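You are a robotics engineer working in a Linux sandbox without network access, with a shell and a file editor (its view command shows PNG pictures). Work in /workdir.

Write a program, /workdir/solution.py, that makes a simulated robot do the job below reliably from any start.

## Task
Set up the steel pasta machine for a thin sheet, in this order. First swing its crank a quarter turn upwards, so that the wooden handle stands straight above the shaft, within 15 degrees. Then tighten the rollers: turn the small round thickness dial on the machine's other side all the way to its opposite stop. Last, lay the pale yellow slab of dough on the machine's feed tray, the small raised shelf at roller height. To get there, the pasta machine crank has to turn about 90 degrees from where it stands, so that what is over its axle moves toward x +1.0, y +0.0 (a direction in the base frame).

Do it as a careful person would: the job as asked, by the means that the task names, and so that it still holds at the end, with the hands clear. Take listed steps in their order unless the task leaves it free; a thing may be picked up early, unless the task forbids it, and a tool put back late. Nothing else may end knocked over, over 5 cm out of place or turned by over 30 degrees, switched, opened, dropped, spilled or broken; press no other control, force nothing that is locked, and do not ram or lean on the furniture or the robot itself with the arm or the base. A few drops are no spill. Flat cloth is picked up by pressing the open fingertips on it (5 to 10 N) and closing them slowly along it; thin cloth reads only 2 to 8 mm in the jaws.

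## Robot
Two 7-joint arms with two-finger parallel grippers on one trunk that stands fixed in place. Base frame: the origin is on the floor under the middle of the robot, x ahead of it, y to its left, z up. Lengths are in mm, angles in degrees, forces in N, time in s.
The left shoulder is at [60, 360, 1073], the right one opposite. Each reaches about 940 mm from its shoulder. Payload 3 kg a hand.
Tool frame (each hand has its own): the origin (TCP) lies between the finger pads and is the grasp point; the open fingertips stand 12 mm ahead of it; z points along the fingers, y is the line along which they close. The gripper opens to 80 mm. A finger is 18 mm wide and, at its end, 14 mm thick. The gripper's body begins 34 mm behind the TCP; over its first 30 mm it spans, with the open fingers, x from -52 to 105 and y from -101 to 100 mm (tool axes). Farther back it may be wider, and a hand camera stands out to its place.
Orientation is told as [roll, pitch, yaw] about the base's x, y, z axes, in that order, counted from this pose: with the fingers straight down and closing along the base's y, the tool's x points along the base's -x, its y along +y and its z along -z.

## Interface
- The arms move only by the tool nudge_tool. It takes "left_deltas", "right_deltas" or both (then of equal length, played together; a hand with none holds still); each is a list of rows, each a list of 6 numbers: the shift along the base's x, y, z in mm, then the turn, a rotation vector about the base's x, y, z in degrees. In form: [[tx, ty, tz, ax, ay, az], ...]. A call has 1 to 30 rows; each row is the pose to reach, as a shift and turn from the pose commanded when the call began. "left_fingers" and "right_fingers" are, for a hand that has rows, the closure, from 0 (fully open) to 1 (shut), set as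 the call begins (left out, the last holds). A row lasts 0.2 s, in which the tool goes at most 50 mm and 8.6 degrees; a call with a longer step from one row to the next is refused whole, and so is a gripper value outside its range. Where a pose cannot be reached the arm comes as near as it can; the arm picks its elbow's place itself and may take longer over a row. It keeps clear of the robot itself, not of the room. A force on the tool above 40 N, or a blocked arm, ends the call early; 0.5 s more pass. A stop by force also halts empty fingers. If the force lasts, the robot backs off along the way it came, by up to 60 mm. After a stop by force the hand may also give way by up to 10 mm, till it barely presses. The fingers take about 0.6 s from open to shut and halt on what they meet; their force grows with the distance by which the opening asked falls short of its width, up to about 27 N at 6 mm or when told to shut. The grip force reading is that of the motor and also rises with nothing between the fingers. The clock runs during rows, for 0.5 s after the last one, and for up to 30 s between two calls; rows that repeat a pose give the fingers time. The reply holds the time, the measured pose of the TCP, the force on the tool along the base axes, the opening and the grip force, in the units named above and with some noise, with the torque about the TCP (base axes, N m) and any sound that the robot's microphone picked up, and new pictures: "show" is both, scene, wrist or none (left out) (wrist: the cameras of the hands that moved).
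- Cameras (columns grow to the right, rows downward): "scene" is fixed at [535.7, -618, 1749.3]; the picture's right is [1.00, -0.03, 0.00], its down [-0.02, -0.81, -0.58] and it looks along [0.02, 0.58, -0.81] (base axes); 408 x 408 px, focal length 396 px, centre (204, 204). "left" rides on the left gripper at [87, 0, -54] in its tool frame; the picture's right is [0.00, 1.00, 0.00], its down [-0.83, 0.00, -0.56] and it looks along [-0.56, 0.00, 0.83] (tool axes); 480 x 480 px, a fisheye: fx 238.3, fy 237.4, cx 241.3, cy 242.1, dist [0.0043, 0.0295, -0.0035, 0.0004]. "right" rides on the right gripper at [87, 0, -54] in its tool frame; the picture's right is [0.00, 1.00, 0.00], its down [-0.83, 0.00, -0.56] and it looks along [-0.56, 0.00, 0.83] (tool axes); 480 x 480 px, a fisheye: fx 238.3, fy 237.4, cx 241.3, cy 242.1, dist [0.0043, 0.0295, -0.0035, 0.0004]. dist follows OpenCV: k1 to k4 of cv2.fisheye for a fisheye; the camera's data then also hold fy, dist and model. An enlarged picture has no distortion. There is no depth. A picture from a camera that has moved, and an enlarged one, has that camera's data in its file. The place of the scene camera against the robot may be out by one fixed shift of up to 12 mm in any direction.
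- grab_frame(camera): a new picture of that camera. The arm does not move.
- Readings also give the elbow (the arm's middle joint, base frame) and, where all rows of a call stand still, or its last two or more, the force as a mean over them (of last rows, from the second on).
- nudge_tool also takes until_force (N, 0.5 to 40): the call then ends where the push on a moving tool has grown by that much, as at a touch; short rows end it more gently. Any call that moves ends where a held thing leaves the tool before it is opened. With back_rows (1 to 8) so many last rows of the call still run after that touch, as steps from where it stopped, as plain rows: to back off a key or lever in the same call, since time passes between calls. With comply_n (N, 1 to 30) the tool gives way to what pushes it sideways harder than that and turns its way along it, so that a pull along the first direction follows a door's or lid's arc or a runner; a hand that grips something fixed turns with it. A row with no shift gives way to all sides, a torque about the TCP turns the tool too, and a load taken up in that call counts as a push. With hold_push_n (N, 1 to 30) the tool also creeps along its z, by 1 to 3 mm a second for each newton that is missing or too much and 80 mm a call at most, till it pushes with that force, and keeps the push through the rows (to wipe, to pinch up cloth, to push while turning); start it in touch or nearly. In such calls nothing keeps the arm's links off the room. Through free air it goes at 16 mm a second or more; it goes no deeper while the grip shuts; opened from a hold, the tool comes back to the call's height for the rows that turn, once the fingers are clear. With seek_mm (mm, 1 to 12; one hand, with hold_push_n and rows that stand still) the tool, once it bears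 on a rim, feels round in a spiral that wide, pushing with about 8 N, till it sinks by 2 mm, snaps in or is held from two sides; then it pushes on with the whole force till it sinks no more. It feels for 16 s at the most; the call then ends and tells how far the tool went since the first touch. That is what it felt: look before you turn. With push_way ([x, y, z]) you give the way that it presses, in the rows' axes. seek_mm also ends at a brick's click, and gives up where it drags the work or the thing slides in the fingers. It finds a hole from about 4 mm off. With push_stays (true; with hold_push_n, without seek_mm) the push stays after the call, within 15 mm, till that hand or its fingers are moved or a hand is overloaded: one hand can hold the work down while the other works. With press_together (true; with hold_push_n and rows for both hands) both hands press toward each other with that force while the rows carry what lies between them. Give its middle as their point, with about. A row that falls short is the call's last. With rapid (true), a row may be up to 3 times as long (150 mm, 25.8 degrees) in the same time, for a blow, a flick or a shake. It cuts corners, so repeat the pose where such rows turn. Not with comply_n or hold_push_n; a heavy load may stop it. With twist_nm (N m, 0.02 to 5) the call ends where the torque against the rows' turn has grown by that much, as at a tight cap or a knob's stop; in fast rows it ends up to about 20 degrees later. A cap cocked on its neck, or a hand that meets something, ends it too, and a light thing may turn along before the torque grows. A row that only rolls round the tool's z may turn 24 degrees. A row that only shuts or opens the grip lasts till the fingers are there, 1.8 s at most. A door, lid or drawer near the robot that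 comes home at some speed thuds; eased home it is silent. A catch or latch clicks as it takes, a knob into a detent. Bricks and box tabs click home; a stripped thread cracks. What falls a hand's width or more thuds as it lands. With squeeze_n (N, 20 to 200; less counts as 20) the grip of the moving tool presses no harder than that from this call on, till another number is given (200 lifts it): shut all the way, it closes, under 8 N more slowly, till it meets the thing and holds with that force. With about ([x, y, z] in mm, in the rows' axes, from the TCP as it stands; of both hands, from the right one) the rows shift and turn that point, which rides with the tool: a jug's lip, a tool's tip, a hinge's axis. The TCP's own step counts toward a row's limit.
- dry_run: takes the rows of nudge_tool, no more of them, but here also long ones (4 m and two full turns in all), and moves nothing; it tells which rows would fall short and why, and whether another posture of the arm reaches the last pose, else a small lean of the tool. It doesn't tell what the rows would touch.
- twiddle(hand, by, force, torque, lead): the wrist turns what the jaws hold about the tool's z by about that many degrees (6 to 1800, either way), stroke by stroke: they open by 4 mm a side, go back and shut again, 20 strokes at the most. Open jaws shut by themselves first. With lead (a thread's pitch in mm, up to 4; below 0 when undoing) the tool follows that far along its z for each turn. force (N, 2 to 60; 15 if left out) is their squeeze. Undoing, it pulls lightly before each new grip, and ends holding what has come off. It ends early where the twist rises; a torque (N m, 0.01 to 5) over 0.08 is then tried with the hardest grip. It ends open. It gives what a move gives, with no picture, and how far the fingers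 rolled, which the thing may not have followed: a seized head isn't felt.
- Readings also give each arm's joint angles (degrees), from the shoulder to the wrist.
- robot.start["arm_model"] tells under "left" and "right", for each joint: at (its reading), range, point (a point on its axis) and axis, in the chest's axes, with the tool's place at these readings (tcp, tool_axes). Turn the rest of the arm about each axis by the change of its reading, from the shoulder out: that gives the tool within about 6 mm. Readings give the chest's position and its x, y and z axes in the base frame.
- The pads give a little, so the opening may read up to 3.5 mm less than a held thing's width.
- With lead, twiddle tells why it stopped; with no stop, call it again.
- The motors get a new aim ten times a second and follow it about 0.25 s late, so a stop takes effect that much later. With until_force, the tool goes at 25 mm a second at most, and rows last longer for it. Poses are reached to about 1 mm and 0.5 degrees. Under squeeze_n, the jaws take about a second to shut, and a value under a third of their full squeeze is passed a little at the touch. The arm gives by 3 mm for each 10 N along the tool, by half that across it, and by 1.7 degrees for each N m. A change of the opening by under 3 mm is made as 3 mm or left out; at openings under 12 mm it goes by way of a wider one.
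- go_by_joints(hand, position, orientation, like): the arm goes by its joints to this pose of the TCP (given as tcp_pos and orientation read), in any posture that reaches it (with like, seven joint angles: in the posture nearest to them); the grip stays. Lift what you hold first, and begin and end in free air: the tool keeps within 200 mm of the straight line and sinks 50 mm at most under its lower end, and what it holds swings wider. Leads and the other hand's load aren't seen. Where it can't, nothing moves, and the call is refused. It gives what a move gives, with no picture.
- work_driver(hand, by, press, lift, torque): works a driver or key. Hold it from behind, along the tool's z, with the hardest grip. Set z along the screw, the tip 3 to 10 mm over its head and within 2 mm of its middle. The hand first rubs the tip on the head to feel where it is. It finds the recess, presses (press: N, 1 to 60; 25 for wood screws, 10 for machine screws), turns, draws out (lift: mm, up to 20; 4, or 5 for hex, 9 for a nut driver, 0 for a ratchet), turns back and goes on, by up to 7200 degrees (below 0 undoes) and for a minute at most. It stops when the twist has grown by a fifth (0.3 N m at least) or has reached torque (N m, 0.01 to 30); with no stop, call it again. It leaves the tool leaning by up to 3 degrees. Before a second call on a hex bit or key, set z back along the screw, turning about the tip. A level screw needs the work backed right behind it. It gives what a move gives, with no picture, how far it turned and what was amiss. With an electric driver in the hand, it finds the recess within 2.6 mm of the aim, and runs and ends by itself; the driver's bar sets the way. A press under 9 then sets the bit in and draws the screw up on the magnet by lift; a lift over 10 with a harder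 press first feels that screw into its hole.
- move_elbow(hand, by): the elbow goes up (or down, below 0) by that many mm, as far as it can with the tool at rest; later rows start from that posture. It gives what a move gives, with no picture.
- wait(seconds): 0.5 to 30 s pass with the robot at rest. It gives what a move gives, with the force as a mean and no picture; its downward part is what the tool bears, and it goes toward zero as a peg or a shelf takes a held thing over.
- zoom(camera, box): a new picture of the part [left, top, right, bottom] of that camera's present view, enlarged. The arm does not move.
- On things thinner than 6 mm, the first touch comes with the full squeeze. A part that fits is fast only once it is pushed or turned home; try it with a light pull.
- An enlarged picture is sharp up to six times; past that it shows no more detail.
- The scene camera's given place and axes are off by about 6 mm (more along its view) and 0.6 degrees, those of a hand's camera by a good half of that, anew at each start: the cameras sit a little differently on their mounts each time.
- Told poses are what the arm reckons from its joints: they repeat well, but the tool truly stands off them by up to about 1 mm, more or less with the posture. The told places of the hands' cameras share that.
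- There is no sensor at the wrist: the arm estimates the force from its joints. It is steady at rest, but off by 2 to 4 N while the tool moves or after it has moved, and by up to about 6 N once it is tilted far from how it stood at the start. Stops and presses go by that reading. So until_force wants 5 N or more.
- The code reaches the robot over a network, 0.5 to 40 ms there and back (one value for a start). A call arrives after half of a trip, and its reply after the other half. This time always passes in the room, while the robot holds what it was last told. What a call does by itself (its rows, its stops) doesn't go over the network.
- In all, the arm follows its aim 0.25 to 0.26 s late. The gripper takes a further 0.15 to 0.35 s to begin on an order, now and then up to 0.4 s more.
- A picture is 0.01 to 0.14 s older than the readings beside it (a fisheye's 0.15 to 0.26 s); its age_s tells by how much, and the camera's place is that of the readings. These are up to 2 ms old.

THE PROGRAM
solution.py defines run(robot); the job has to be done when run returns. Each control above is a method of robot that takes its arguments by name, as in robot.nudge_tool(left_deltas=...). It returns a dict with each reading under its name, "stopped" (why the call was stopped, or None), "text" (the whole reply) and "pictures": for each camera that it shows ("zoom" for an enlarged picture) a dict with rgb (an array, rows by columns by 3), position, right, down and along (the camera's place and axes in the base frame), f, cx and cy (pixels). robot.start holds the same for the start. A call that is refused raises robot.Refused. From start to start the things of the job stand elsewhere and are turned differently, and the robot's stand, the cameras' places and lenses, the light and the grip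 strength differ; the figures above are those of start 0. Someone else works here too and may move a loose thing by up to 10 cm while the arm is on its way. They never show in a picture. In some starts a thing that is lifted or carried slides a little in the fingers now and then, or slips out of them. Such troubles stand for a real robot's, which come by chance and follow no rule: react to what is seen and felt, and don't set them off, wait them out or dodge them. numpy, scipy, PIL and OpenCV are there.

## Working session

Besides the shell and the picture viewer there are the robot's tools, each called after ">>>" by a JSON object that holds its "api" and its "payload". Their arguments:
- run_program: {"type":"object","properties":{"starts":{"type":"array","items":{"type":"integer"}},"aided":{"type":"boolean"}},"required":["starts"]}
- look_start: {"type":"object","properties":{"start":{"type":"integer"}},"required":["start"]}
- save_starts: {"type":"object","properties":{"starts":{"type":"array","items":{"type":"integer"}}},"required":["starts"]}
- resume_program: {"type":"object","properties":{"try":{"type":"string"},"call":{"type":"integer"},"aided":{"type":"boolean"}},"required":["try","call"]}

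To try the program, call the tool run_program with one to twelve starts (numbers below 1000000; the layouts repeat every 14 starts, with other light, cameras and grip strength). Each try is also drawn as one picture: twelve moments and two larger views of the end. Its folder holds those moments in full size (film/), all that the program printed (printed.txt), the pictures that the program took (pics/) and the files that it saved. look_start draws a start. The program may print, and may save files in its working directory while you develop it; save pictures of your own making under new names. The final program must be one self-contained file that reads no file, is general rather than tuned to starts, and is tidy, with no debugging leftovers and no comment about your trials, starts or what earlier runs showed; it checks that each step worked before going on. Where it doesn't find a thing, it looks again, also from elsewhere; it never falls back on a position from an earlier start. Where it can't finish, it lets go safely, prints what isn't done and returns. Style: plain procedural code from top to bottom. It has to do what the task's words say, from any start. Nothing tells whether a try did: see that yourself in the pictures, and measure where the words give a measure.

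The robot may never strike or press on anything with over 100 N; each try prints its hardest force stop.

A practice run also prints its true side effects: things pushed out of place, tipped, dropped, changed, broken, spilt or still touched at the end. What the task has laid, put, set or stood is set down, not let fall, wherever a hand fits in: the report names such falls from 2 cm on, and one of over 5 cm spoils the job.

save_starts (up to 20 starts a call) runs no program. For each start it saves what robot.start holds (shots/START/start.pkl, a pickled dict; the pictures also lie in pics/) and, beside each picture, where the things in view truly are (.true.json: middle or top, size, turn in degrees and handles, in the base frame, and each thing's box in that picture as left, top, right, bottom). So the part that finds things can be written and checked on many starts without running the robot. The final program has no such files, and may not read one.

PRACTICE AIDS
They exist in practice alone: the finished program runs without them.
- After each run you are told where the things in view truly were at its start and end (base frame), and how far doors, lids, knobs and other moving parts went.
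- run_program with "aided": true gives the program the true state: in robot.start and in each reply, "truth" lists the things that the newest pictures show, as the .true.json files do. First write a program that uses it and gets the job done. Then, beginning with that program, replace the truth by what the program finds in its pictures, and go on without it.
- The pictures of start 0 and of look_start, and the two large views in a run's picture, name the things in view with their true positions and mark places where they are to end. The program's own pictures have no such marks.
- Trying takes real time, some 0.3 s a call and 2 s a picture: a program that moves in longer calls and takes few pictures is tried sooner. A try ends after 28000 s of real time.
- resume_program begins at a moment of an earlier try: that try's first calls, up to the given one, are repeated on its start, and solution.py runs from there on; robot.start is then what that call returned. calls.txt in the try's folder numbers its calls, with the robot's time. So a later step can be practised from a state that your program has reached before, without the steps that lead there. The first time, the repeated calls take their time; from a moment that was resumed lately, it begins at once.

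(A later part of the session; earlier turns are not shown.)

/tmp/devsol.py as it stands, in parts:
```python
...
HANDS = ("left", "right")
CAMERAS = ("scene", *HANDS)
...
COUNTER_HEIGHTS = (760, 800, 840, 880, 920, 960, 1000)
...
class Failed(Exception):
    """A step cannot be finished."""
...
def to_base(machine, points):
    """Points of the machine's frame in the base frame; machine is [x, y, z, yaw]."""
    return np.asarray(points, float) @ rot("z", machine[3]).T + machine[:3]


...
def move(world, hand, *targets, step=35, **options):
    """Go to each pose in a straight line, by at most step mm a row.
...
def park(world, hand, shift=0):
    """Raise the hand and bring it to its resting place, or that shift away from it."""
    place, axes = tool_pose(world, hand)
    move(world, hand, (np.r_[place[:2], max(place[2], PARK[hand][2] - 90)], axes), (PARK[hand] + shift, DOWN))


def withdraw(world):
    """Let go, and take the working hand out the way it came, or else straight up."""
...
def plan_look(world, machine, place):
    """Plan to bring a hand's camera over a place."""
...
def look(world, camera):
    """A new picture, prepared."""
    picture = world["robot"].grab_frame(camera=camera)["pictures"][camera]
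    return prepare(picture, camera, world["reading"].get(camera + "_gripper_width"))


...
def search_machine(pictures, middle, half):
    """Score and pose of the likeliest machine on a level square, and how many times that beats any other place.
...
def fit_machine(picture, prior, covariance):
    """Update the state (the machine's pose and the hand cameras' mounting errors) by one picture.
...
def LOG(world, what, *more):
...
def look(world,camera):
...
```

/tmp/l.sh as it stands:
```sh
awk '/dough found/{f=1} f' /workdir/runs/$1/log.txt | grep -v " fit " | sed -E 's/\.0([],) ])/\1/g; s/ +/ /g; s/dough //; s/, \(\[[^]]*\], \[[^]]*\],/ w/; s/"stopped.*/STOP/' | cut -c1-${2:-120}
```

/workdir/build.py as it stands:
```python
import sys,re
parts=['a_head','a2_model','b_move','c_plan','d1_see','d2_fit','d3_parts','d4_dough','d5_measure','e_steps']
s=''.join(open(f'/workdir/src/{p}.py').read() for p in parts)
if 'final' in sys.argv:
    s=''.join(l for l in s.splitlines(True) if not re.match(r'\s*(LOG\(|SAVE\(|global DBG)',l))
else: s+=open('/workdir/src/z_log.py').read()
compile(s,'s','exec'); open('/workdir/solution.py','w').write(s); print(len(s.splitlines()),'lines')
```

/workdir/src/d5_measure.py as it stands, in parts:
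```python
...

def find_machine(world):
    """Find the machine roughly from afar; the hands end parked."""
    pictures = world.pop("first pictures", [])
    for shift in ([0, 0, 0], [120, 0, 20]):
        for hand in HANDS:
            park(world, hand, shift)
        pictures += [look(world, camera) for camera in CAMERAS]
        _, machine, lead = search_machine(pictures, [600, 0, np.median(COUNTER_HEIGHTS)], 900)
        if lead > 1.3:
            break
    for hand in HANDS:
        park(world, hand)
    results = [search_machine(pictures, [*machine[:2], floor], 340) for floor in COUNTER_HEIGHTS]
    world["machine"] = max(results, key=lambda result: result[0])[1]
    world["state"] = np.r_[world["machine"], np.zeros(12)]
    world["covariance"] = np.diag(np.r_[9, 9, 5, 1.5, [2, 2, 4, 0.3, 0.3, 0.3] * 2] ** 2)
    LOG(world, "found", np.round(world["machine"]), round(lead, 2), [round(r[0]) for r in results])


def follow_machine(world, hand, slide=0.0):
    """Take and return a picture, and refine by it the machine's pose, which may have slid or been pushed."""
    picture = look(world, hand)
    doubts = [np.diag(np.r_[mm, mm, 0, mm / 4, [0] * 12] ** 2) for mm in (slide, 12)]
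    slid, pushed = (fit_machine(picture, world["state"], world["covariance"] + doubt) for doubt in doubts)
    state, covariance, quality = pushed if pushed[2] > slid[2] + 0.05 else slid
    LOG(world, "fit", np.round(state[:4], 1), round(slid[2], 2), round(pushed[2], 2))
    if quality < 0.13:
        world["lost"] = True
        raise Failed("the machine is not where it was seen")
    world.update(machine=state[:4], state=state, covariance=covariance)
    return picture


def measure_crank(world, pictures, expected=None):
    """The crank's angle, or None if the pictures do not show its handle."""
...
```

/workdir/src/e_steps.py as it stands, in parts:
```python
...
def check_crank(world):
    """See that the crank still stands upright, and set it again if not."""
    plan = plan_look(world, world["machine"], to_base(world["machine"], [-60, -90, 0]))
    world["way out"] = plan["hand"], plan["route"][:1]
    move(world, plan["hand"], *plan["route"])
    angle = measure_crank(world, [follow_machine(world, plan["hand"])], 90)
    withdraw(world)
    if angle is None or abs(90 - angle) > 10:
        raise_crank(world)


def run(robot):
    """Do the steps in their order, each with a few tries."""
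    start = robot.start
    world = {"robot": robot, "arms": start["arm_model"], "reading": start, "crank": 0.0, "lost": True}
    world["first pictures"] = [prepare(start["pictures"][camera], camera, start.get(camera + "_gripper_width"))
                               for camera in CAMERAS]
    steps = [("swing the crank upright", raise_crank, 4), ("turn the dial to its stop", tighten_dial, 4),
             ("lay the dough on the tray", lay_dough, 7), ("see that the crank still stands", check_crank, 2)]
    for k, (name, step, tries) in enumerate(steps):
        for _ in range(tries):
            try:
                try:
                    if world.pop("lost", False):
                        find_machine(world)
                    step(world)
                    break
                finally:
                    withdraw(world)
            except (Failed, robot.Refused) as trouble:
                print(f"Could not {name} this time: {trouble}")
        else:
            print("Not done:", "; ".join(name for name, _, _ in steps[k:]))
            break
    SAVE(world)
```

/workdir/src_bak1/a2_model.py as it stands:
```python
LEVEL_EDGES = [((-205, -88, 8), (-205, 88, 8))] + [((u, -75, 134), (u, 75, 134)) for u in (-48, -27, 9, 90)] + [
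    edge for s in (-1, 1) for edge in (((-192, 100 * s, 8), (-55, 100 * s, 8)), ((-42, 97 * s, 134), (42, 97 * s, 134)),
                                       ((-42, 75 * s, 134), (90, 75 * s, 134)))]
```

```bash
cd /workdir && python3 - <<'E'
p='src/d5_measure.py'; s=open(p).read()
a=s.index('def find_machine'); b=s.index('def follow_machine')
s=s[:a]+'''def go_over(world, machine, place):
    """Bring a hand's camera over a place of the machine's frame, and return that hand."""
    plan = plan_look(world, machine, to_base(machine, place))
    world["way out"] = plan["hand"], plan["route"][:1]
    move(world, plan["hand"], *plan["route"])
    return plan["hand"]


def find_machine(world):
    """Find the machine from afar for each possible counter height, and pick among these by a look from above."""
    pictures = world.pop("first pictures", [])
    for shift in ([0, 0, 0], [120, 0, 20]):
        for hand in HANDS:
            park(world, hand, shift)
        pictures += [look(world, camera) for camera in CAMERAS]
        _, machine, lead = search_machine(pictures, [600, 0, np.median(COUNTER_HEIGHTS)], 900)
        if lead > 1.3:
            break
    for hand in HANDS:
        park(world, hand)
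    scores, poses, _ = zip(*[search_machine(pictures, [*machine[:2], floor], 340) for floor in COUNTER_HEIGHTS])
    machine[2] = max(machine[2], poses[np.argmax(scores)][2])
    picture = look(world, go_over(world, machine, [-110, 0, 0]))
    withdraw(world)
    doubt = np.diag(np.r_[9, 9, 5, 1.5, [2, 2, 4, 0.3, 0.3, 0.3] * 2] ** 2)
    states, _, qualities = zip(*[fit_machine(picture, np.r_[pose, np.zeros(12)], doubt) for pose in poses])
    best = np.multiply(scores, qualities).argmax()
    LOG(world, "found", np.round(states[best][:4]), round(lead, 2), np.round(scores), np.round(qualities, 2))
    if qualities[best] < 0.22:
        raise Failed("the machine does not show")
    machine = states[best][:4]
    world.update(machine=machine, state=np.r_[machine, np.zeros(12)], covariance=doubt, lost=False)


'''+s[b:]
open(p,'w').write(s)
p='src/e_steps.py'; s=open(p).read()
s=s.replace('''    plan = plan_look(world, world["machine"], to_base(world["machine"], [-60, -90, 0]))
    world["way out"] = plan["hand"], plan["route"][:1]
    move(world, plan["hand"], *plan["route"])
    angle = measure_crank(world, [follow_machine(world, plan["hand"])], 90)
''','''    hand = go_over(world, world["machine"], [-60, -90, 0])
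    angle = measure_crank(world, [follow_machine(world, hand)], 90)
''').replace('if world.pop("lost", False):','if world["lost"]:')
open(p,'w').write(s)
E
python3 build.py; grep -n "LEVEL_EDGES" src/a2_model.py
```

```text
1048 lines
32:LEVEL_EDGES = [((-205, -88, 8), (-205, 88, 8)),
```

>>> {"api": "run_program", "payload": {"starts": [46,63,47,65], "aided": true}}

```text
start 46: the program ran to its end; ended at 452 s after 285 calls; force stops 1, the hardest at 40 N; side effects: none; picture: runs/035_start46/film.png
truly, at the start (base frame, mm): pasta machine crank middle [662.0, 14.0, 980.0], turned to 90.0 degrees (shut 0.0, open 360.0); pasta machine thickness dial middle [707.0, 73.0, 980.0], turned to 180.0 degrees (shut 0.0, open 180.0); slab of pasta dough middle [630.0, -322.0, 899.0], turned 180.0 degrees; pasta machine feed tray top [742.0, 58.0, 1012.0], turned -90.0 degrees; pasta machine middle [638.0, 58.0, 952.0], turned -90.0 degrees; plastic board middle [630.0, -322.0, 885.0], turned -180.0 degrees; radicchio leaf middle [630.0, 370.0, 892.0], turned -90.0 degrees; radicchio leaf middle [705.0, 327.0, 892.0], turned 30.0 degrees; salad plate middle [680.0, 370.0, 889.0], turned 180.0 degrees; jug of rice middle [862.0, -139.0, 930.0], turned 90.0 degrees; radicchio leaf middle [705.0, 413.0, 892.0], turned 150.0 degrees; weighing bowl middle [862.0, -332.0, 911.0], turned 180.0 degrees
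truly, at the end (base frame, mm): pasta machine crank middle [682.0, 15.0, 1000.0], turned to 179.1 degrees (shut 0.0, open 360.0); pasta machine thickness dial middle [709.0, 73.0, 980.0], turned to 0.0 degrees (shut 0.0, open 180.0); slab of pasta dough middle [547.0, -212.0, 888.0], turned 177.0 degrees; pasta machine feed tray top [742.0, 59.0, 1012.0], turned -89.0 degrees; plastic board middle [628.0, -319.0, 885.0], turned 178.0 degrees; radicchio leaf middle [630.0, 370.0, 892.0], turned -90.0 degrees
truly, parts that move: pasta machine crank turns from 0 (shut) to 360 (open) degrees: 90 at the start, 89.9 to 179.1 on the way, 179.1 at the end; pasta machine thickness dial turns from 0 (shut) to 180 (open) degrees: 180 at the start, -0 to 180 on the way, 0 at the end; baking chest crown caps drawer slides from 0 (shut) to 115 (open) mm: -0 at the start, -0 to -0 on the way, -0 at the end; salad spinner crank turns from 0 (shut) to 360 (open) degrees: 0 at the start, 0 to 0 on the way, 0 at the end; salad spinner lid turns from 0 (shut) to 100 (open) degrees: -0 at the start, -0 to -0 on the way, -0 at the end; salad spinner basket turns from 0 (shut) to 360 (open) degrees: 0 at the start, 0 to 0 on the way, 0 at the end; bench tool unit top drawer slides from 0 (shut) to 560 (open) mm: 0 at the start, 0 to 0 on the way, 0 at the end; bench tool unit middle drawer slides from 0 (shut) to 560 (open) mm: 0 at the start, 0 to 0 on the way, 0 at the end
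Could not lay the dough on the tray this time: the dough is not in the fingers
Could not lay the dough on the tray this time: stopped in row 11 (left hand): the force on the tool passed its limit at 40 N (the readings are from after the stop); the commanded pose is now the measured one
Could not lay the dough on the tray this time: stopped in row 2 (left hand): the force on the tool changed by as much as was asked; the commanded pose now lies on the row's line, as far along as the tool got
Could not lay the dough on the tray this time: stopped in row 12 (left hand): the force on the tool changed by as much as was asked; the commanded pose now lies on the row's line, as far along as the tool got
Could not lay the dough on the tray this time: the dough is not in the fingers
Could not lay the dough on the tray this time: the dough is not in the fingers
Could not lay the dough on the tray this time: the dough is not in the fingers
Not done: lay the dough on the tray; see that the crank still stands

start 63: the program ran to its end; ended at 274 s after 152 calls; force stops 0; side effects: none; picture: runs/035_start63/film.png
truly, at the start (base frame, mm): pasta machine crank middle [444.0, 493.0, 980.0], turned to 90.0 degrees (shut 0.0, open 360.0); pasta machine thickness dial middle [435.0, 566.0, 980.0], turned to 180.0 degrees (shut 0.0, open 180.0); slab of pasta dough middle [659.0, 232.0, 899.0], turned -135.0 degrees; pasta machine feed tray top [469.0, 580.0, 1012.0], turned -45.0 degrees; pasta machine middle [396.0, 506.0, 952.0], turned -45.0 degrees; plastic board middle [659.0, 232.0, 885.0], turned -135.0 degrees; jug of rice middle [693.0, 526.0, 930.0], turned 135.0 degrees
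truly, at the end (base frame, mm): pasta machine crank middle [458.0, 507.0, 1000.0], turned to 179.3 degrees (shut 0.0, open 360.0); pasta machine thickness dial middle [436.0, 567.0, 980.0], turned to -0.0 degrees (shut 0.0, open 180.0); slab of pasta dough middle [470.0, 580.0, 1020.0], turned -52.0 degrees; pasta machine feed tray top [469.0, 580.0, 1012.0], turned -45.0 degrees; pasta machine middle [396.0, 506.0, 952.0], turned -45.0 degrees
truly, parts that move: pasta machine crank turns from 0 (shut) to 360 (open) degrees: 90 at the start, 89.9 to 179.3 on the way, 179.3 at the end; pasta machine thickness dial turns from 0 (shut) to 180 (open) degrees: 180 at the start, -0 to 180 on the way, -0 at the end; bench tool unit top drawer slides from 0 (shut) to 560 (open) mm: 0 at the start, 0 to 0 on the way, 0 at the end; bench tool unit middle drawer slides from 0 (shut) to 560 (open) mm: 0 at the start, 0 to 0 on the way, 0 at the end

start 47: the program ran to its end; ended at 302 s after 163 calls; force stops 0; side effects: none; picture: runs/035_start47/film.png
truly, at the start (base frame, mm): pasta machine crank middle [603.0, -410.0, 980.0], turned to 90.0 degrees (shut 0.0, open 360.0); pasta machine thickness dial middle [676.0, -401.0, 980.0], turned to 180.0 degrees (shut 0.0, open 180.0); slab of pasta dough middle [342.0, -625.0, 899.0], turned 135.0 degrees; pasta machine feed tray top [690.0, -436.0, 1012.0], turned -135.0 degrees; plastic board middle [342.0, -625.0, 885.0], turned 135.0 degrees; pasta machine middle [616.0, -362.0, 952.0], turned -135.0 degrees; jug of rice middle [636.0, -660.0, 930.0], turned 45.0 degrees; weighing bowl middle [499.0, -796.0, 911.0], turned 135.0 degrees
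truly, at the end (base frame, mm): pasta machine crank middle [622.0, -424.0, 1000.0], turned to 177.4 degrees (shut 0.0, open 360.0); pasta machine thickness dial middle [684.0, -406.0, 980.0], turned to 0.0 degrees (shut 0.0, open 180.0); slab of pasta dough middle [694.0, -446.0, 1020.0], turned -147.0 degrees; pasta machine feed tray top [695.0, -440.0, 1012.0], turned -138.0 degrees; balcony door middle [649.0, 521.0, 1107.0], slid to 0.0 (shut 0.0, open 425.0); pasta machine middle [625.0, -362.0, 952.0], turned -138.0 degrees
truly, parts that move: pasta machine crank turns from 0 (shut) to 360 (open) degrees: 90 at the start, 90 to 177.5 on the way, 177.4 at the end; pasta machine thickness dial turns from 0 (shut) to 180 (open) degrees: 180 at the start, -0 to 180 on the way, 0 at the end; balcony door slides from 0 (shut) to 425 (open) mm: 0 at the start, 0 to 0 on the way, 0 at the end; bench tool unit top drawer slides from 0 (shut) to 560 (open) mm: 0 at the start, 0 to 0 on the way, 0 at the end; salad spinner crank turns from 0 (shut) to 360 (open) degrees: 0 at the start, 0 to 0 on the way, 0 at the end; salad spinner lid turns from 0 (shut) to 100 (open) degrees: -0 at the start, -0 to -0 on the way, -0 at the end; salad spinner basket turns from 0 (shut) to 360 (open) degrees: 0 at the start, 0 to 0 on the way, 0 at the end; kitchen scale tare button slides from 0 (shut) to 2 (open) mm: -0 at the start, -0 to -0 on the way, -0 at the end

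start 65: the program ran to its end; ended at 276 s after 144 calls; force stops 1, the hardest at 40 N; side effects: none; picture: runs/035_start65/film.png
truly, at the start (base frame, mm): pasta machine crank middle [759.0, 186.0, 980.0], turned to 90.0 degrees (shut 0.0, open 360.0); pasta machine thickness dial middle [804.0, 245.0, 980.0], turned to 180.0 degrees (shut 0.0, open 180.0); slab of pasta dough middle [727.0, -150.0, 899.0], turned 180.0 degrees; pasta machine feed tray top [839.0, 230.0, 1012.0], turned -90.0 degrees; radicchio leaf middle [630.0, 620.0, 892.0], turned -90.0 degrees; radicchio leaf middle [705.0, 577.0, 892.0], turned 30.0 degrees; salad plate middle [680.0, 620.0, 889.0], turned 180.0 degrees; plastic board middle [727.0, -150.0, 885.0], turned -180.0 degrees; radicchio leaf middle [705.0, 663.0, 892.0], turned 150.0 degrees; pasta machine middle [735.0, 230.0, 952.0], turned -90.0 degrees
truly, at the end (base frame, mm): pasta machine crank middle [783.0, 188.0, 1000.0], turned to 179.2 degrees (shut 0.0, open 360.0); pasta machine thickness dial middle [812.0, 246.0, 980.0], turned to -0.0 degrees (shut 0.0, open 180.0); slab of pasta dough middle [850.0, 226.0, 1020.0], turned -151.0 degrees; pasta machine feed tray top [844.0, 231.0, 1012.0], turned -91.0 degrees
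truly, parts that move: pasta machine crank turns from 0 (shut) to 360 (open) degrees: 90 at the start, 90 to 179.2 on the way, 179.2 at the end; pasta machine thickness dial turns from 0 (shut) to 180 (open) degrees: 180 at the start, 0 to 180 on the way, -0 at the end; bench tool unit top drawer slides from 0 (shut) to 560 (open) mm: 0 at the start, 0 to 0 on the way, 0 at the end; salad spinner crank turns from 0 (shut) to 360 (open) degrees: 0 at the start, 0 to 0 on the way, 0 at the end; salad spinner lid turns from 0 (shut) to 100 (open) degrees: -0 at the start, -0 to -0 on the way, -0 at the end; salad spinner basket turns from 0 (shut) to 360 (open) degrees: 0 at the start, 0 to 0 on the way, 0 at the end; kitchen scale tare button slides from 0 (shut) to 2 (open) mm: -0 at the start, -0 to -0 on the way, -0 at the end
```

```bash
cd /workdir && for d in runs/035_*; do echo == $d; head -7 $d/log.txt | cut -c1-190; cat $d/printed.txt; done
```

```text
== runs/035_start46
22.1 found [698.  61. 880.   0.] 1.59 [563. 622. 480. 732. 716. 501. 320.] [0.07 0.09 0.14 0.41 0.17 0.11 0.16] # [695.  58. 880.   0.]
22.1 plan right 25 90 -25 46 0 # 
25.9 fit [699.4  63.9 878.3   0.2] 0.4 0.4 # [695.  58. 880.   0.]
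28.3 fit [696.8  59.  878.9   0. ] 0.42 0.42 # [695.  58. 880.   0.]
31.4 fit [695.8  58.5 877.    0. ] 0.36 0.36 # [695.  58. 880.   0.]
35.0 fit [695.7  58.5 877.    0. ] 0.28 0.29 # [695.  58. 880.   0.]
35.0 crank -1.0 0.75 # 0.0
Could not lay the dough on the tray this time: the dough is not in the fingers
Could not lay the dough on the tray this time: stopped in row 11 (left hand): the force on the tool passed its limit at 40 N (the readings are from after the stop); the commanded pose is now the measured one
Could not lay the dough on the tray this time: stopped in row 2 (left hand): the force on the tool changed by as much as was asked; the commanded pose now lies on the row's line, as far along as the tool got
Could not lay the dough on the tray this time: stopped in row 12 (left hand): the force on the tool changed by as much as was asked; the commanded pose now lies on the row's line, as far along as the tool got
Could not lay the dough on the tray this time: the dough is not in the fingers
Could not lay the dough on the tray this time: the dough is not in the fingers
Could not lay the dough on the tray this time: the dough is not in the fingers
Not done: lay the dough on the tray; see that the crank still stands
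== runs/035_start47
21.3 found [ 658. -406.  877.  -46.] 1.75 [486. 426. 562. 828. 510. 417. 310.] [0.08 0.09 0.06 0.33 0.13 0.07 0.04] # [ 656.8 -402.8  880.   -45. ]
21.3 plan right 25 90 -10 46 2 # 
24.3 fit [ 659.4 -405.4  875.6  -45.9] 0.36 0.36 # [ 656.8 -402.8  880.   -45. ]
26.8 fit [ 660.3 -404.   876.9  -45.8] 0.39 0.39 # [ 656.8 -402.8  880.   -45. ]
29.5 fit [ 660.  -404.   878.5  -45.8] 0.38 0.38 # [ 656.8 -402.8  880.   -45. ]
33.1 fit [ 659.5 -403.9  878.5  -45.9] 0.31 0.29 # [ 656.8 -402.8  880.   -45. ]
33.1 crank 2.0 0.79 # 0.0
== runs/035_start63
22.4 found [434. 550. 883.  45.] 1.32 [422. 445. 393. 782. 383. 245. 228.] [ 0.07  0.08  0.11  0.4   0.16  0.12 -0.02] # [435.8 546.8 880.   45. ]
22.4 plan left 25 -90 -25 46 26 # 
25.4 fit [433.1 551.5 883.   44.8] 0.4 0.4 # [435.8 546.8 880.   45. ]
27.9 fit [436.  550.2 882.8  44.8] 0.39 0.39 # [435.8 546.8 880.   45. ]
30.6 fit [436.4 549.  878.6  44.7] 0.39 0.4 # [435.8 546.8 880.   45. ]
34.4 fit [435.8 548.8 879.2  44.9] 0.42 0.42 # [435.8 546.8 880.   45. ]
34.4 crank 0.0 0.88 # 0.0
== runs/035_start65
22.4 found [795. 230. 878.   1.] 2.39 [384. 322. 606. 844. 329. 281. 195.] [0.02 0.07 0.15 0.36 0.12 0.12 0.11] # [792. 230. 880.   0.]
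22.4 plan left 25 -90 -50 31 34 # 
25.9 fit [795.8 228.2 877.    0.1] 0.37 0.37 # [792. 230. 880.   0.]
28.4 fit [792.6 229.8 878.1  -0.1] 0.35 0.35 # [792. 230. 880.   0.]
31.5 fit [793.  230.8 879.    0.1] 0.37 0.37 # [792. 230. 880.   0.]
35.2 fit [792.7 230.8 879.1   0.2] 0.27 0.26 # [792. 230. 880.   0.]
35.2 crank 2.0 0.77 # 0.0
```

```bash
cd /workdir && bash /tmp/l.sh 035_start46 150 | sed -E 's/\[[0-9.]+ [0-9. ]+\] #/#/'; echo; grep -v " fit " runs/035_start65/log.txt | cut -c1-170 | head -40
```

```text
184.7 found [ 624. -322. 884. 0.] [ 633.1 -323.4 884.6 180.2] # ([630, -322, 899], 180, 0)
184.7 plan right -18 0 0 60 -112 13 # 
190.8 [ 634.2 -323.9 885.1 180.2] # ([630, -322, 899], 180, 0)
192.6 [ 634. -323.7 887.6 180. ] # ([630, -322, 899], 180, 0)
194.3 [ 633.1 -323.7 887.8 180.9] # ([630, -322, 899], 180, 0)
199.7 touch 2.3 # ('' w 79.9, 0, STOP
199.7 at fingers [11.1 0.9 -3.4 5.8] # ([630, -322, 899], -180, 0)
206.1 gripped [53.6, 53.6, 53.6, 53.6] # (([630, -322, 899], -180, 0) w 53.6, 2.6, None))
207.2 at fingers [22.5 3.7 -8.3 21. ] # ([630, -323, 934], -180, 0)
210.1 at fingers [19.3 3.8 -7.1 21.3] # ([581, -132, 889], 180, 0)
210.7 LEFT 10 [] # 
213.4 at fingers None # ([581, -132, 888], 180, 0)
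219 at fingers None # ([546, -209, 888], 179, 0)
234.3 found [ 528. -211. 884. 0.] [ 543.8 -211.5 884.3 178.3] # ([546, -209, 888], 179, 0)
234.3 plan left -10 -2 0 -90 -112 4 # 
241.8 [ 546.5 -209.4 882.2 180.8] # ([546, -209, 888], 179, 0)
243.7 [ 546.3 -209.7 879.6 181. ] # ([546, -209, 888], 179, 0)
245.3 [ 547.2 -209.4 877.9 179. ] # ([546, -209, 888], 179, 0)
264.6 found [ 528. -211. 884. 0.] [ 545.1 -211.8 884.2 180. ] # ([546, -209, 888], 179, 0)
264.6 plan left -18 0 0 -90 -112 5 # 
271 [ 544.8 -209.4 883.9 181.8] # ([546, -209, 888], 179, 0)
272.8 [ 545. -210.3 882.3 182.4] # ([546, -209, 888], 179, 0)
274.5 [ 547. -209.6 878.1 177.1] # ([546, -209, 888], 179, 0)
279 touch 11.1 # ('' w 79.9, 0, STOP
279 at fingers None # ([546, -209, 888], 179, 0)
281.8 [ 545.9 -210.5 879.5 180.9] # ([546, -209, 888], 179, 0)
283.5 [ 547.7 -209.4 877.1 177.1] # ([546, -209, 888], 179, 0)
305.1 found [ 528. -211. 884. 0.] [ 545.9 -212.4 883.6 180.4] # ([546, -209, 888], 179, 0)
305.1 plan left -10 0 0 -90 -112 4 # 
312.3 [ 545.8 -209.7 882.4 180.7] # ([546, -209, 888], 179, 0)
314.9 [ 545. -210.4 880.8 181.6] # ([546, -209, 888], 179, 0)
316.6 [ 548.2 -208.8 876.6 180.5] # ([546, -209, 888], 179, 0)
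337.2 found [ 528. -211. 884. 0.] [ 546.3 -211.7 884.3 180. ] # ([546, -209, 888], 179, 0)
337.2 plan left -10 0 0 -90 -112 4 # 
343.7 [ 546.1 -209.4 884.2 181.9] # ([546, -209, 888], 179, 0)
345.5 [ 545.6 -210.5 880.5 181.3] # ([546, -209, 888], 179, 0)
347.2 [ 545.8 -210.2 879.1 182.5] # ([546, -209, 888], 179, 0)
351.8 touch 10.7 # ('' w 79.9, 0.1, STOP
351.8 at fingers [ -0.5 -1.3 -9.2 339.9] # ([546, -209, 888], 179, 0)
358 gripped [52.9, 52.9, 52.9, 52.9] # (([546, -209, 888], 179, 0) w 52.9, 0, None))
359.1 at fingers None # ([547, -210, 888], 177, 0)
360.2 at fingers None # ([547, -210, 888], 177, 0)
377.1 found [ 528. -211. 884. 0.] [ 546.8 -212.9 884.8 180.5] # ([547, -210, 888], 177, 0)
377.1 plan left -10 0 0 -90 -112 4 # 
383.7 [ 547.9 -210.8 881.2 179.2] # ([547, -210, 888], 177, 0)
385.6 [ 547. -210.8 880.9 180. ] # ([547, -210, 888], 177, 0)
387.2 [ 547.8 -210.7 877.8 175.5] # ([547, -210, 888], 177, 0)
392.1 touch 11.5 # ('' w 79.9, 0.2, STOP
392.1 at fingers [ -1.7 -2.3 -8.3 340. ] # ([547, -210, 888], 177, 0)
398.3 gripped [53.3, 53.3, 53.3, 53.3] # (([547, -210, 888], 177, 0) w 53.3, 0.8, None))
399.4 at fingers None # ([547, -211, 888], 177, 0)
400.4 at fingers None # ([547, -211, 888], 177, 0)
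417.3 found [ 528. -211. 884. 0.] [ 546.8 -214. 884.6 178.8] # ([547, -211, 888], 177, 0)
417.3 plan left -10 -1 0 -90 -112 4 # 
423.9 [ 546. -213.2 884.6 178.7] # ([547, -211, 888], 177, 0)
425.8 [ 546.3 -210.5 881.1 176. ] # ([547, -211, 888], 177, 0)
427.4 [ 548.5 -211.3 879.1 179.5] # ([547, -211, 888], 177, 0)
432.1 touch 10.5 # ('' w 79.9, 0.1, STOP
432.1 at fingers [ 1.1 -1.5 -9.9 -9.2] # ([547, -211, 888], 177, 0)
438.4 gripped [52.5, 52.5, 52.5, 52.5] # (([547, -211, 888], 177, 0) w 52.5, 0, None))
439.5 at fingers None # ([547, -212, 888], 177, 0)
439.5 at fingers None # ([547, -212, 888], 177, 0)

22.4 found [795. 230. 878.   1.] 2.39 [384. 322. 606. 844. 329. 281. 195.] [0.02 0.07 0.15 0.36 0.12 0.12 0.11] # [792. 230. 880.   0.]
22.4 plan left 25 -90 -50 31 34 # 
35.2 crank 2.0 0.77 # 0.0
43.7 gripped # ('', ([-7.6, -1.2, 2.1], [-0.02, -0.23, -0.14], 22.0, 18.3, None))
46.6 turned # ('', ([-3.2, -3.7, -3.2], [0.07, -0.03, -0.16], 22.0, 18.4, None))
52.5 crank 33.0 0.7 # 31.599999999999994
60.9 gripped # ('', ([-3.2, -5.0, 0.3], [0.09, -0.36, -0.19], 22.0, 17.8, None))
63.8 turned # ('', ([-5.0, -4.8, -0.5], [0.02, -0.01, -0.18], 22.0, 17.3, None))
70.4 crank 64.0 0.79 # 63.19999999999999
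79.3 gripped # ('', ([-3.6, -2.9, 1.2], [0.04, -0.16, -0.14], 22.0, 17.9, None))
81.8 turned # ('', ([-2.3, -2.6, -4.1], [-0.33, -0.06, -0.12], 22.0, 18.3, None))
89.0 crank 91.0 0.74 # 89.19999999999999
102.5 plan left -44 -90 -35 47 9 # 
116.4 dial 0 # 0.0
123.9 gripped # ('', ([-2.7, -0.1, -2.2], [0.08, -0.49, 0.15], 33.7, 43.8, None))
127.8 turned # ('', ([-2.0, 2.0, 1.9], [-0.02, -0.19, -0.15], 33.5, 44.0, None))
134.7 dial 49 # 47.400000000000006
141.4 gripped # ('', ([-1.8, -0.6, 2.1], [0.19, -0.12, -0.13], 33.5, 43.5, None))
145.3 turned # ('', ([-5.3, 0.6, 2.7], [0.24, -0.27, -0.06], 33.5, 43.5, None))
152.2 dial 94 # 94.6
159.7 gripped # ('', ([-1.6, 0.2, 1.6], [0.42, -0.34, -0.01], 33.5, 44.1, None))
163.6 turned # ('', ([-4.6, 1.9, 0.7], [-0.04, -0.32, 0.09], 33.5, 44.3, None))
170.5 dial 144 # 142.9
177.2 gripped # ('', ([-4.2, 0.3, 1.9], [0.02, -0.19, 0.16], 33.5, 43.8, None))
181.2 turned # ('', ([-1.0, -0.4, 0.5], [0.0, -0.37, -0.17], 33.5, 44.5, 'stopped in row 17 (left hand): the force on the tool passed its limit at 40 N (the readings are 
187.3 dial 180 # 180.0
208.2 dough found [ 719. -150.  885.    0.] [ 727.5 -153.7  886.   181.9] [0.65 0.66] # ([727.0, -150.0, 899.0], 180.0, 0)
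208.2 plan left 35 -178 0 -150 -112 37 # 
219.1 dough [ 727.5 -150.1  886.2  181. ] [0.73 0.64] # ([727.0, -150.0, 899.0], 180.0, 0)
221.0 dough [ 727.3 -149.9  887.   187.5] [0.68 0.71] # ([727.0, -150.0, 899.0], 180.0, 0)
222.6 dough [ 727.6 -150.5  889.4  185. ] [0.7  0.73] # ([727.0, -150.0, 899.0], 180.0, 0)
229.2 touch -0.4 # ('', ([-3.0, -2.8, 2.4], [0.25, -0.18, 0.16], 79.9, 0.0, "stopped in row 17 (left hand): the force on the tool changed by as much as was asked; the com
229.2 dough at fingers [  0.4   0.7  -0.4 185. ] [0.7  0.78] # ([727.0, -150.0, 899.0], 180.0, 0)
231.9 LEFT 5 ['left_fingers', 'squeeze_n'] # 
235.2 dough gripped [52.7, 52.7, 52.7, 52.7] # (([727.0, -150.0, 899.0], 180.0, 0), ([-2.3, -2.5, 1.8], [0.22, -0.19, 0.11], 52.7, 2.1, None))
236.3 dough at fingers [ -1.   -2.1  -7.7 183.9] [0.7  0.76] # ([727.0, -152.0, 934.0], 180.0, 0)
239.2 dough at fingers [ -1.7  -1.5  -7.5 186. ] [0.7  0.67] # ([690.0, 36.0, 934.0], 180.0, 0)
242.0 dough at fingers [ -0.6  -1.6  -7.6 184.6] [0.7  0.79] # ([690.0, 226.0, 934.0], 180.0, 0)
244.1 dough at fingers [ -1.3  -1.3  -7.4 181.5] [0.7  0.67] # ([690.0, 225.0, 1050.0], 179.0, 0)
246.8 dough at fingers [  0.4  -1.6  -6.4 184.6] [0.7  0.77] # ([851.0, 227.0, 1051.0], 180.0, 0)
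```

View /workdir/runs/035_start46/film.png

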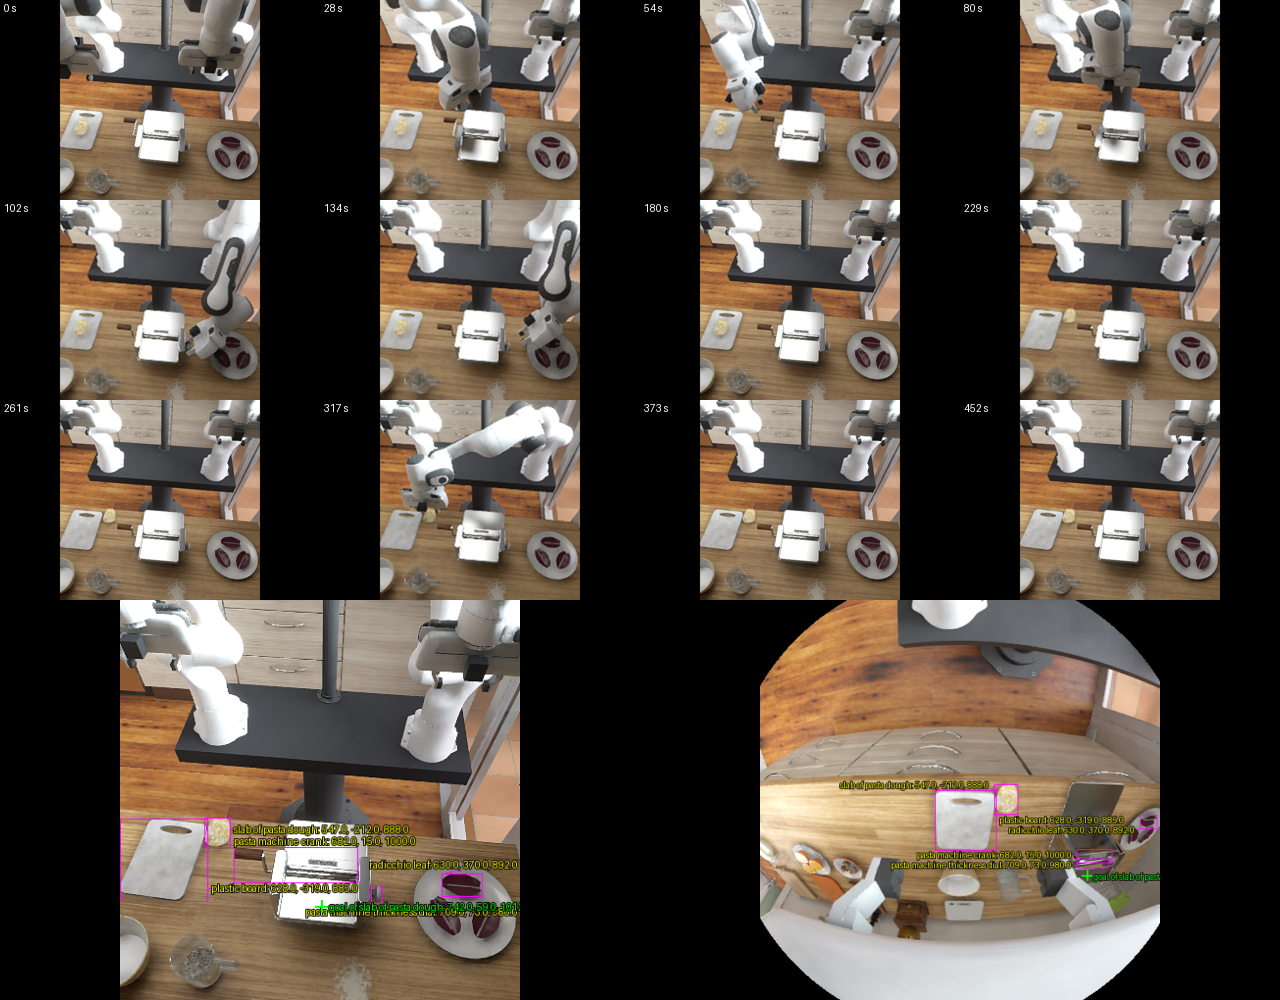

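```bash
cd /workdir && cp solution.py /tmp/devsol.py; awk '$2>170 && $2<188' runs/035_start65/calls.txt; cat > solution.py <<'E'
import numpy as np
def run(robot):
    h='left'
    for k in range(16):
        a=3 if k!=1 else 21
        r=robot.nudge_tool(left_deltas=[[0,0,0,0,x,0] for x in np.linspace(3,a,a//3)]+[[0,0,0,0,a,0]])
        T=[t['now'] for t in robot.grab_frame(camera='left')['truth'] if 'dial' in t['name']] if k>3 else ''
        print(k,r['left_ft_force'],r['left_wrist_torque'],r['left_gripper_width'],r['left_orientation'],T,r['stopped'], r.get('sound',''))
        if r['stopped'] or k==11: break
    robot.nudge_tool(left_deltas=[[0]*6]*5,left_fingers=0.3)
E
```

```text
82 170.5 s nudge_tool
83 170.5 s grab_frame
84 171.5 s nudge_tool
85 175.1 s nudge_tool
86 177.2 s nudge_tool
87 181.2 s nudge_tool
88 183.3 s nudge_tool
89 185.6 s nudge_tool
90 187.3 s nudge_tool
91 187.4 s grab_frame
```

>>> {"api": "resume_program", "payload": {"try": "035_start65", "call": 86, "aided": true}}

```text
start 65: the program ran to its end; ended at 193 s after 21 calls; force stops 0; side effects: pasta is still touched; picture: runs/036_start65/film.png
truly, at the start (base frame, mm): pasta machine crank middle [759.0, 186.0, 980.0], turned to 90.0 degrees (shut 0.0, open 360.0); pasta machine thickness dial middle [804.0, 245.0, 980.0], turned to 180.0 degrees (shut 0.0, open 180.0); slab of pasta dough middle [727.0, -150.0, 899.0], turned 180.0 degrees; pasta machine feed tray top [839.0, 230.0, 1012.0], turned -90.0 degrees; radicchio leaf middle [630.0, 620.0, 892.0], turned -90.0 degrees; radicchio leaf middle [705.0, 577.0, 892.0], turned 30.0 degrees; salad plate middle [680.0, 620.0, 889.0], turned 180.0 degrees; plastic board middle [727.0, -150.0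, 885.0], turned -180.0 degrees; radicchio leaf middle [705.0, 663.0, 892.0], turned 150.0 degrees; pasta machine middle [735.0, 230.0, 952.0], turned -90.0 degrees
truly, at the end (base frame, mm): pasta machine crank middle [782.0, 189.0, 1000.0], turned to 179.2 degrees (shut 0.0, open 360.0); pasta machine thickness dial middle [811.0, 246.0, 980.0], turned to -0.0 degrees (shut 0.0, open 180.0); slab of pasta dough middle [727.0, -150.0, 899.0], turned 180.0 degrees; pasta machine feed tray top [843.0, 231.0, 1012.0], turned -91.0 degrees; pasta machine middle [739.0, 233.0, 952.0], turned -91.0 degrees; radicchio leaf middle [705.0, 577.0, 892.0], turned 30.0 degrees; salad spinner crank middle [1040.0, 541.0, 1065.0], turned to 0.0 degrees (shut 0.0, open 360.0); salad plate middle [680.0, 620.0, 889.0], turned 180.0 degrees; radicchio leaf middle [630.0, 620.0, 892.0], turned -90.0 degrees; radicchio leaf middle [705.0, 663.0, 892.0], turned 150.0 degrees; salad spinner lid middle [1056.0, 590.0, 1019.0], turned to -0.0 degrees (shut 0.0, open 100.0); salad spinner basket middle [1060.0, 590.0, 933.0], turned to 0.0 degrees (shut 0.0, open 360.0); jug of rice middle [959.0, 33.0, 930.0], turned 90.0 degrees; salad spinner middle [1072.0, 590.0, 945.0], turned -90.0 degrees
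truly, parts that move: pasta machine crank turns from 0 (shut) to 360 (open) degrees: 90 at the start, 90 to 179.2 on the way, 179.2 at the end; pasta machine thickness dial turns from 0 (shut) to 180 (open) degrees: 180 at the start, -0 to 180 on the way, -0 at the end; bench tool unit top drawer slides from 0 (shut) to 560 (open) mm: 0 at the start, 0 to 0 on the way, 0 at the end; salad spinner crank turns from 0 (shut) to 360 (open) degrees: 0 at the start, 0 to 0 on the way, 0 at the end; salad spinner lid turns from 0 (shut) to 100 (open) degrees: -0 at the start, -0 to -0 on the way, -0 at the end; salad spinner basket turns from 0 (shut) to 360 (open) degrees: 0 at the start, 0 to 0 on the way, 0 at the end
0 [-5.7, 0.8, 2.2] [0.17, -0.26, 0.17] 33.5 [41.2, -35.8, -117.3]  None 
1 [-4.3, 1.5, 2.4] [0.16, -0.35, -0.17] 33.5 [15.6, -42.5, -100.9]  None 
2 [-5.2, -0.8, 1.1] [0.21, -0.37, 0.01] 33.5 [11.6, -43.0, -98.2]  None 
3 [-5.4, 2.9, 1.9] [0.09, -0.25, -0.21] 33.5 [7.3, -43.3, -95.2]  None 
4 [-5.6, 1.0, 2.4] [0.24, -0.26, -0.03] 33.5 [3.0, -43.7, -92.3] [4.3] None 
5 [-5.7, 0.2, 1.6] [0.09, -0.21, -0.04] 33.5 [-1.2, -43.6, -89.3] [1.3] None 
6 [-5.3, 2.0, 1.2] [-0.08, -0.64, -0.31] 33.5 [-4.4, -43.8, -87.1] [-0.0] None 
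7 [-7.4, 6.0, 2.6] [-0.1, -0.5, -0.02] 33.3 [-8.8, -43.4, -84.0] [-0.0] None 
8 [-4.4, 3.2, -0.1] [-0.18, -0.74, -0.1] 33.3 [-12.3, -42.9, -81.5] [-0.0] None 
9 [-2.2, 3.0, 1.2] [-0.2, -0.83, -0.14] 33.5 [-16.2, -42.4, -79.1] [-0.0] None 
10 [-1.6, 5.7, 0.1] [-0.14, -0.56, 0.14] 33.5 [-20.7, -41.9, -75.3] [-0.0] None 
11 [-0.3, 5.0, 0.2] [-0.07, -0.61, 0.19] 33.5 [-20.7, -41.9, -75.3] [-0.0] None
```

```bash
cd /workdir && awk '$2>346 && $2<356' runs/035_start46/calls.txt; cat > solution.py <<'E'
import numpy as np
def run(robot):
    def show(n,r):
        T=[(t['centre'],t['yaw'],t['tilt']) for t in robot.grab_frame(camera='left')['truth'] if 'dough' in t['name']]
        print(n,r['left_tcp_pos'],r['left_ft_force'],r['left_gripper_width'],r['left_grip_force'],T,(r['stopped'] or '')[:70])
    show('start',robot.start)
    show('up',robot.nudge_tool(left_deltas=[[0,0,1,0,0,0]]*2))
    for k in range(4):
        show('push',robot.nudge_tool(left_deltas=[[0,3*i,0,0,0,0] for i in (1,2,3,4,4)],until_force=10))
    show('out',robot.nudge_tool(left_deltas=[[0,0,30,0,0,0]]*2))
E
```

```text
208 347.2 s nudge_tool
209 347.2 s grab_frame
210 350.1 s nudge_tool
211 351.8 s nudge_tool
212 351.8 s grab_frame
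213 354.7 s nudge_tool
214 355.8 s nudge_tool
```

>>> {"api": "resume_program", "payload": {"try": "035_start46", "call": 212, "aided": true}}

```text
start 46: the program ran to its end; ended at 360 s after 13 calls; force stops 1, the hardest at 40 N; side effects: none; picture: runs/037_start46/film.png
truly, at the start (base frame, mm): pasta machine crank middle [662.0, 14.0, 980.0], turned to 90.0 degrees (shut 0.0, open 360.0); pasta machine thickness dial middle [707.0, 73.0, 980.0], turned to 180.0 degrees (shut 0.0, open 180.0); slab of pasta dough middle [630.0, -322.0, 899.0], turned 180.0 degrees; pasta machine feed tray top [742.0, 58.0, 1012.0], turned -90.0 degrees; pasta machine middle [638.0, 58.0, 952.0], turned -90.0 degrees; plastic board middle [630.0, -322.0, 885.0], turned -180.0 degrees; radicchio leaf middle [630.0, 370.0, 892.0], turned -90.0 degrees; radicchio leaf middle [705.0, 327.0, 892.0], turned 30.0 degrees; salad plate middle [680.0, 370.0, 889.0], turned 180.0 degrees; jug of rice middle [862.0, -139.0, 930.0], turned 90.0 degrees; radicchio leaf middle [705.0, 413.0, 892.0], turned 150.0 degrees; weighing bowl middle [862.0, -332.0, 911.0], turned 180.0 degrees
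truly, at the end (base frame, mm): pasta machine crank middle [682.0, 15.0, 1000.0], turned to 179.1 degrees (shut 0.0, open 360.0); pasta machine thickness dial middle [709.0, 73.0, 980.0], turned to 0.0 degrees (shut 0.0, open 180.0); slab of pasta dough middle [548.0, -181.0, 888.0], turned 173.0 degrees; pasta machine feed tray top [742.0, 59.0, 1012.0], turned -89.0 degrees; plastic board middle [630.0, -322.0, 885.0], turned -180.0 degrees; pasta machine middle [637.0, 58.0, 952.0], turned -89.0 degrees; jug of rice middle [862.0, -139.0, 930.0], turned 90.0 degrees; weighing bowl middle [862.0, -332.0, 911.0], turned 180.0 degrees; bench tool unit top drawer middle [827.0, -430.0, 724.0], slid to 0.0 (shut 0.0, open 560.0)
truly, parts that move: pasta machine crank turns from 0 (shut) to 360 (open) degrees: 90 at the start, 89.9 to 179.1 on the way, 179.1 at the end; pasta machine thickness dial turns from 0 (shut) to 180 (open) degrees: 180 at the start, -0 to 180 on the way, 0 at the end; salad spinner crank turns from 0 (shut) to 360 (open) degrees: 0 at the start, 0 to 0 on the way, 0 at the end; salad spinner lid turns from 0 (shut) to 100 (open) degrees: -0 at the start, -0 to -0 on the way, -0 at the end; salad spinner basket turns from 0 (shut) to 360 (open) degrees: 0 at the start, 0 to 0 on the way, 0 at the end; bench tool unit top drawer slides from 0 (shut) to 560 (open) mm: 0 at the start, 0 to 0 on the way, 0 at the end; bench tool unit middle drawer slides from 0 (shut) to 560 (open) mm: 0 at the start, 0 to 0 on the way, 0 at the end; balcony door slides from 0 (shut) to 425 (open) mm: 0 at the start, 0 to 0 on the way, 0 at the end
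start [545.5, -211.0, 904.6] [0.5, -1.9, 2.8] 79.9 0.1 [([546.0, -209.0, 888.0], 179.0, 0)] 
up [545.5, -209.6, 904.9] [1.1, -1.3, 1.6] 79.9 0.1 [([546.0, -209.0, 888.0], 179.0, 0)] 
push [545.5, -198.5, 904.6] [0.3, -2.1, 0.9] 79.9 0.2 [([546.0, -209.0, 888.0], 179.0, 0)] 
push [545.1, -186.0, 905.4] [1.3, -3.2, 4.0] 79.9 0.0 [([546.0, -201.0, 887.0], 177.0, 1)] 
push [545.3, -174.5, 905.6] [0.9, -2.1, 2.5] 79.9 0.1 [([546.0, -192.0, 887.0], 176.0, 2)] 
push [545.4, -162.4, 905.7] [1.5, -3.3, 3.2] 79.9 0.0 [([548.0, -181.0, 887.0], 173.0, 2)] 
out [545.8, -161.3, 934.8] [0.7, 0.0, 0.9] 79.9 0.0 [([548.0, -181.0, 888.0], 173.0, 0)]
```

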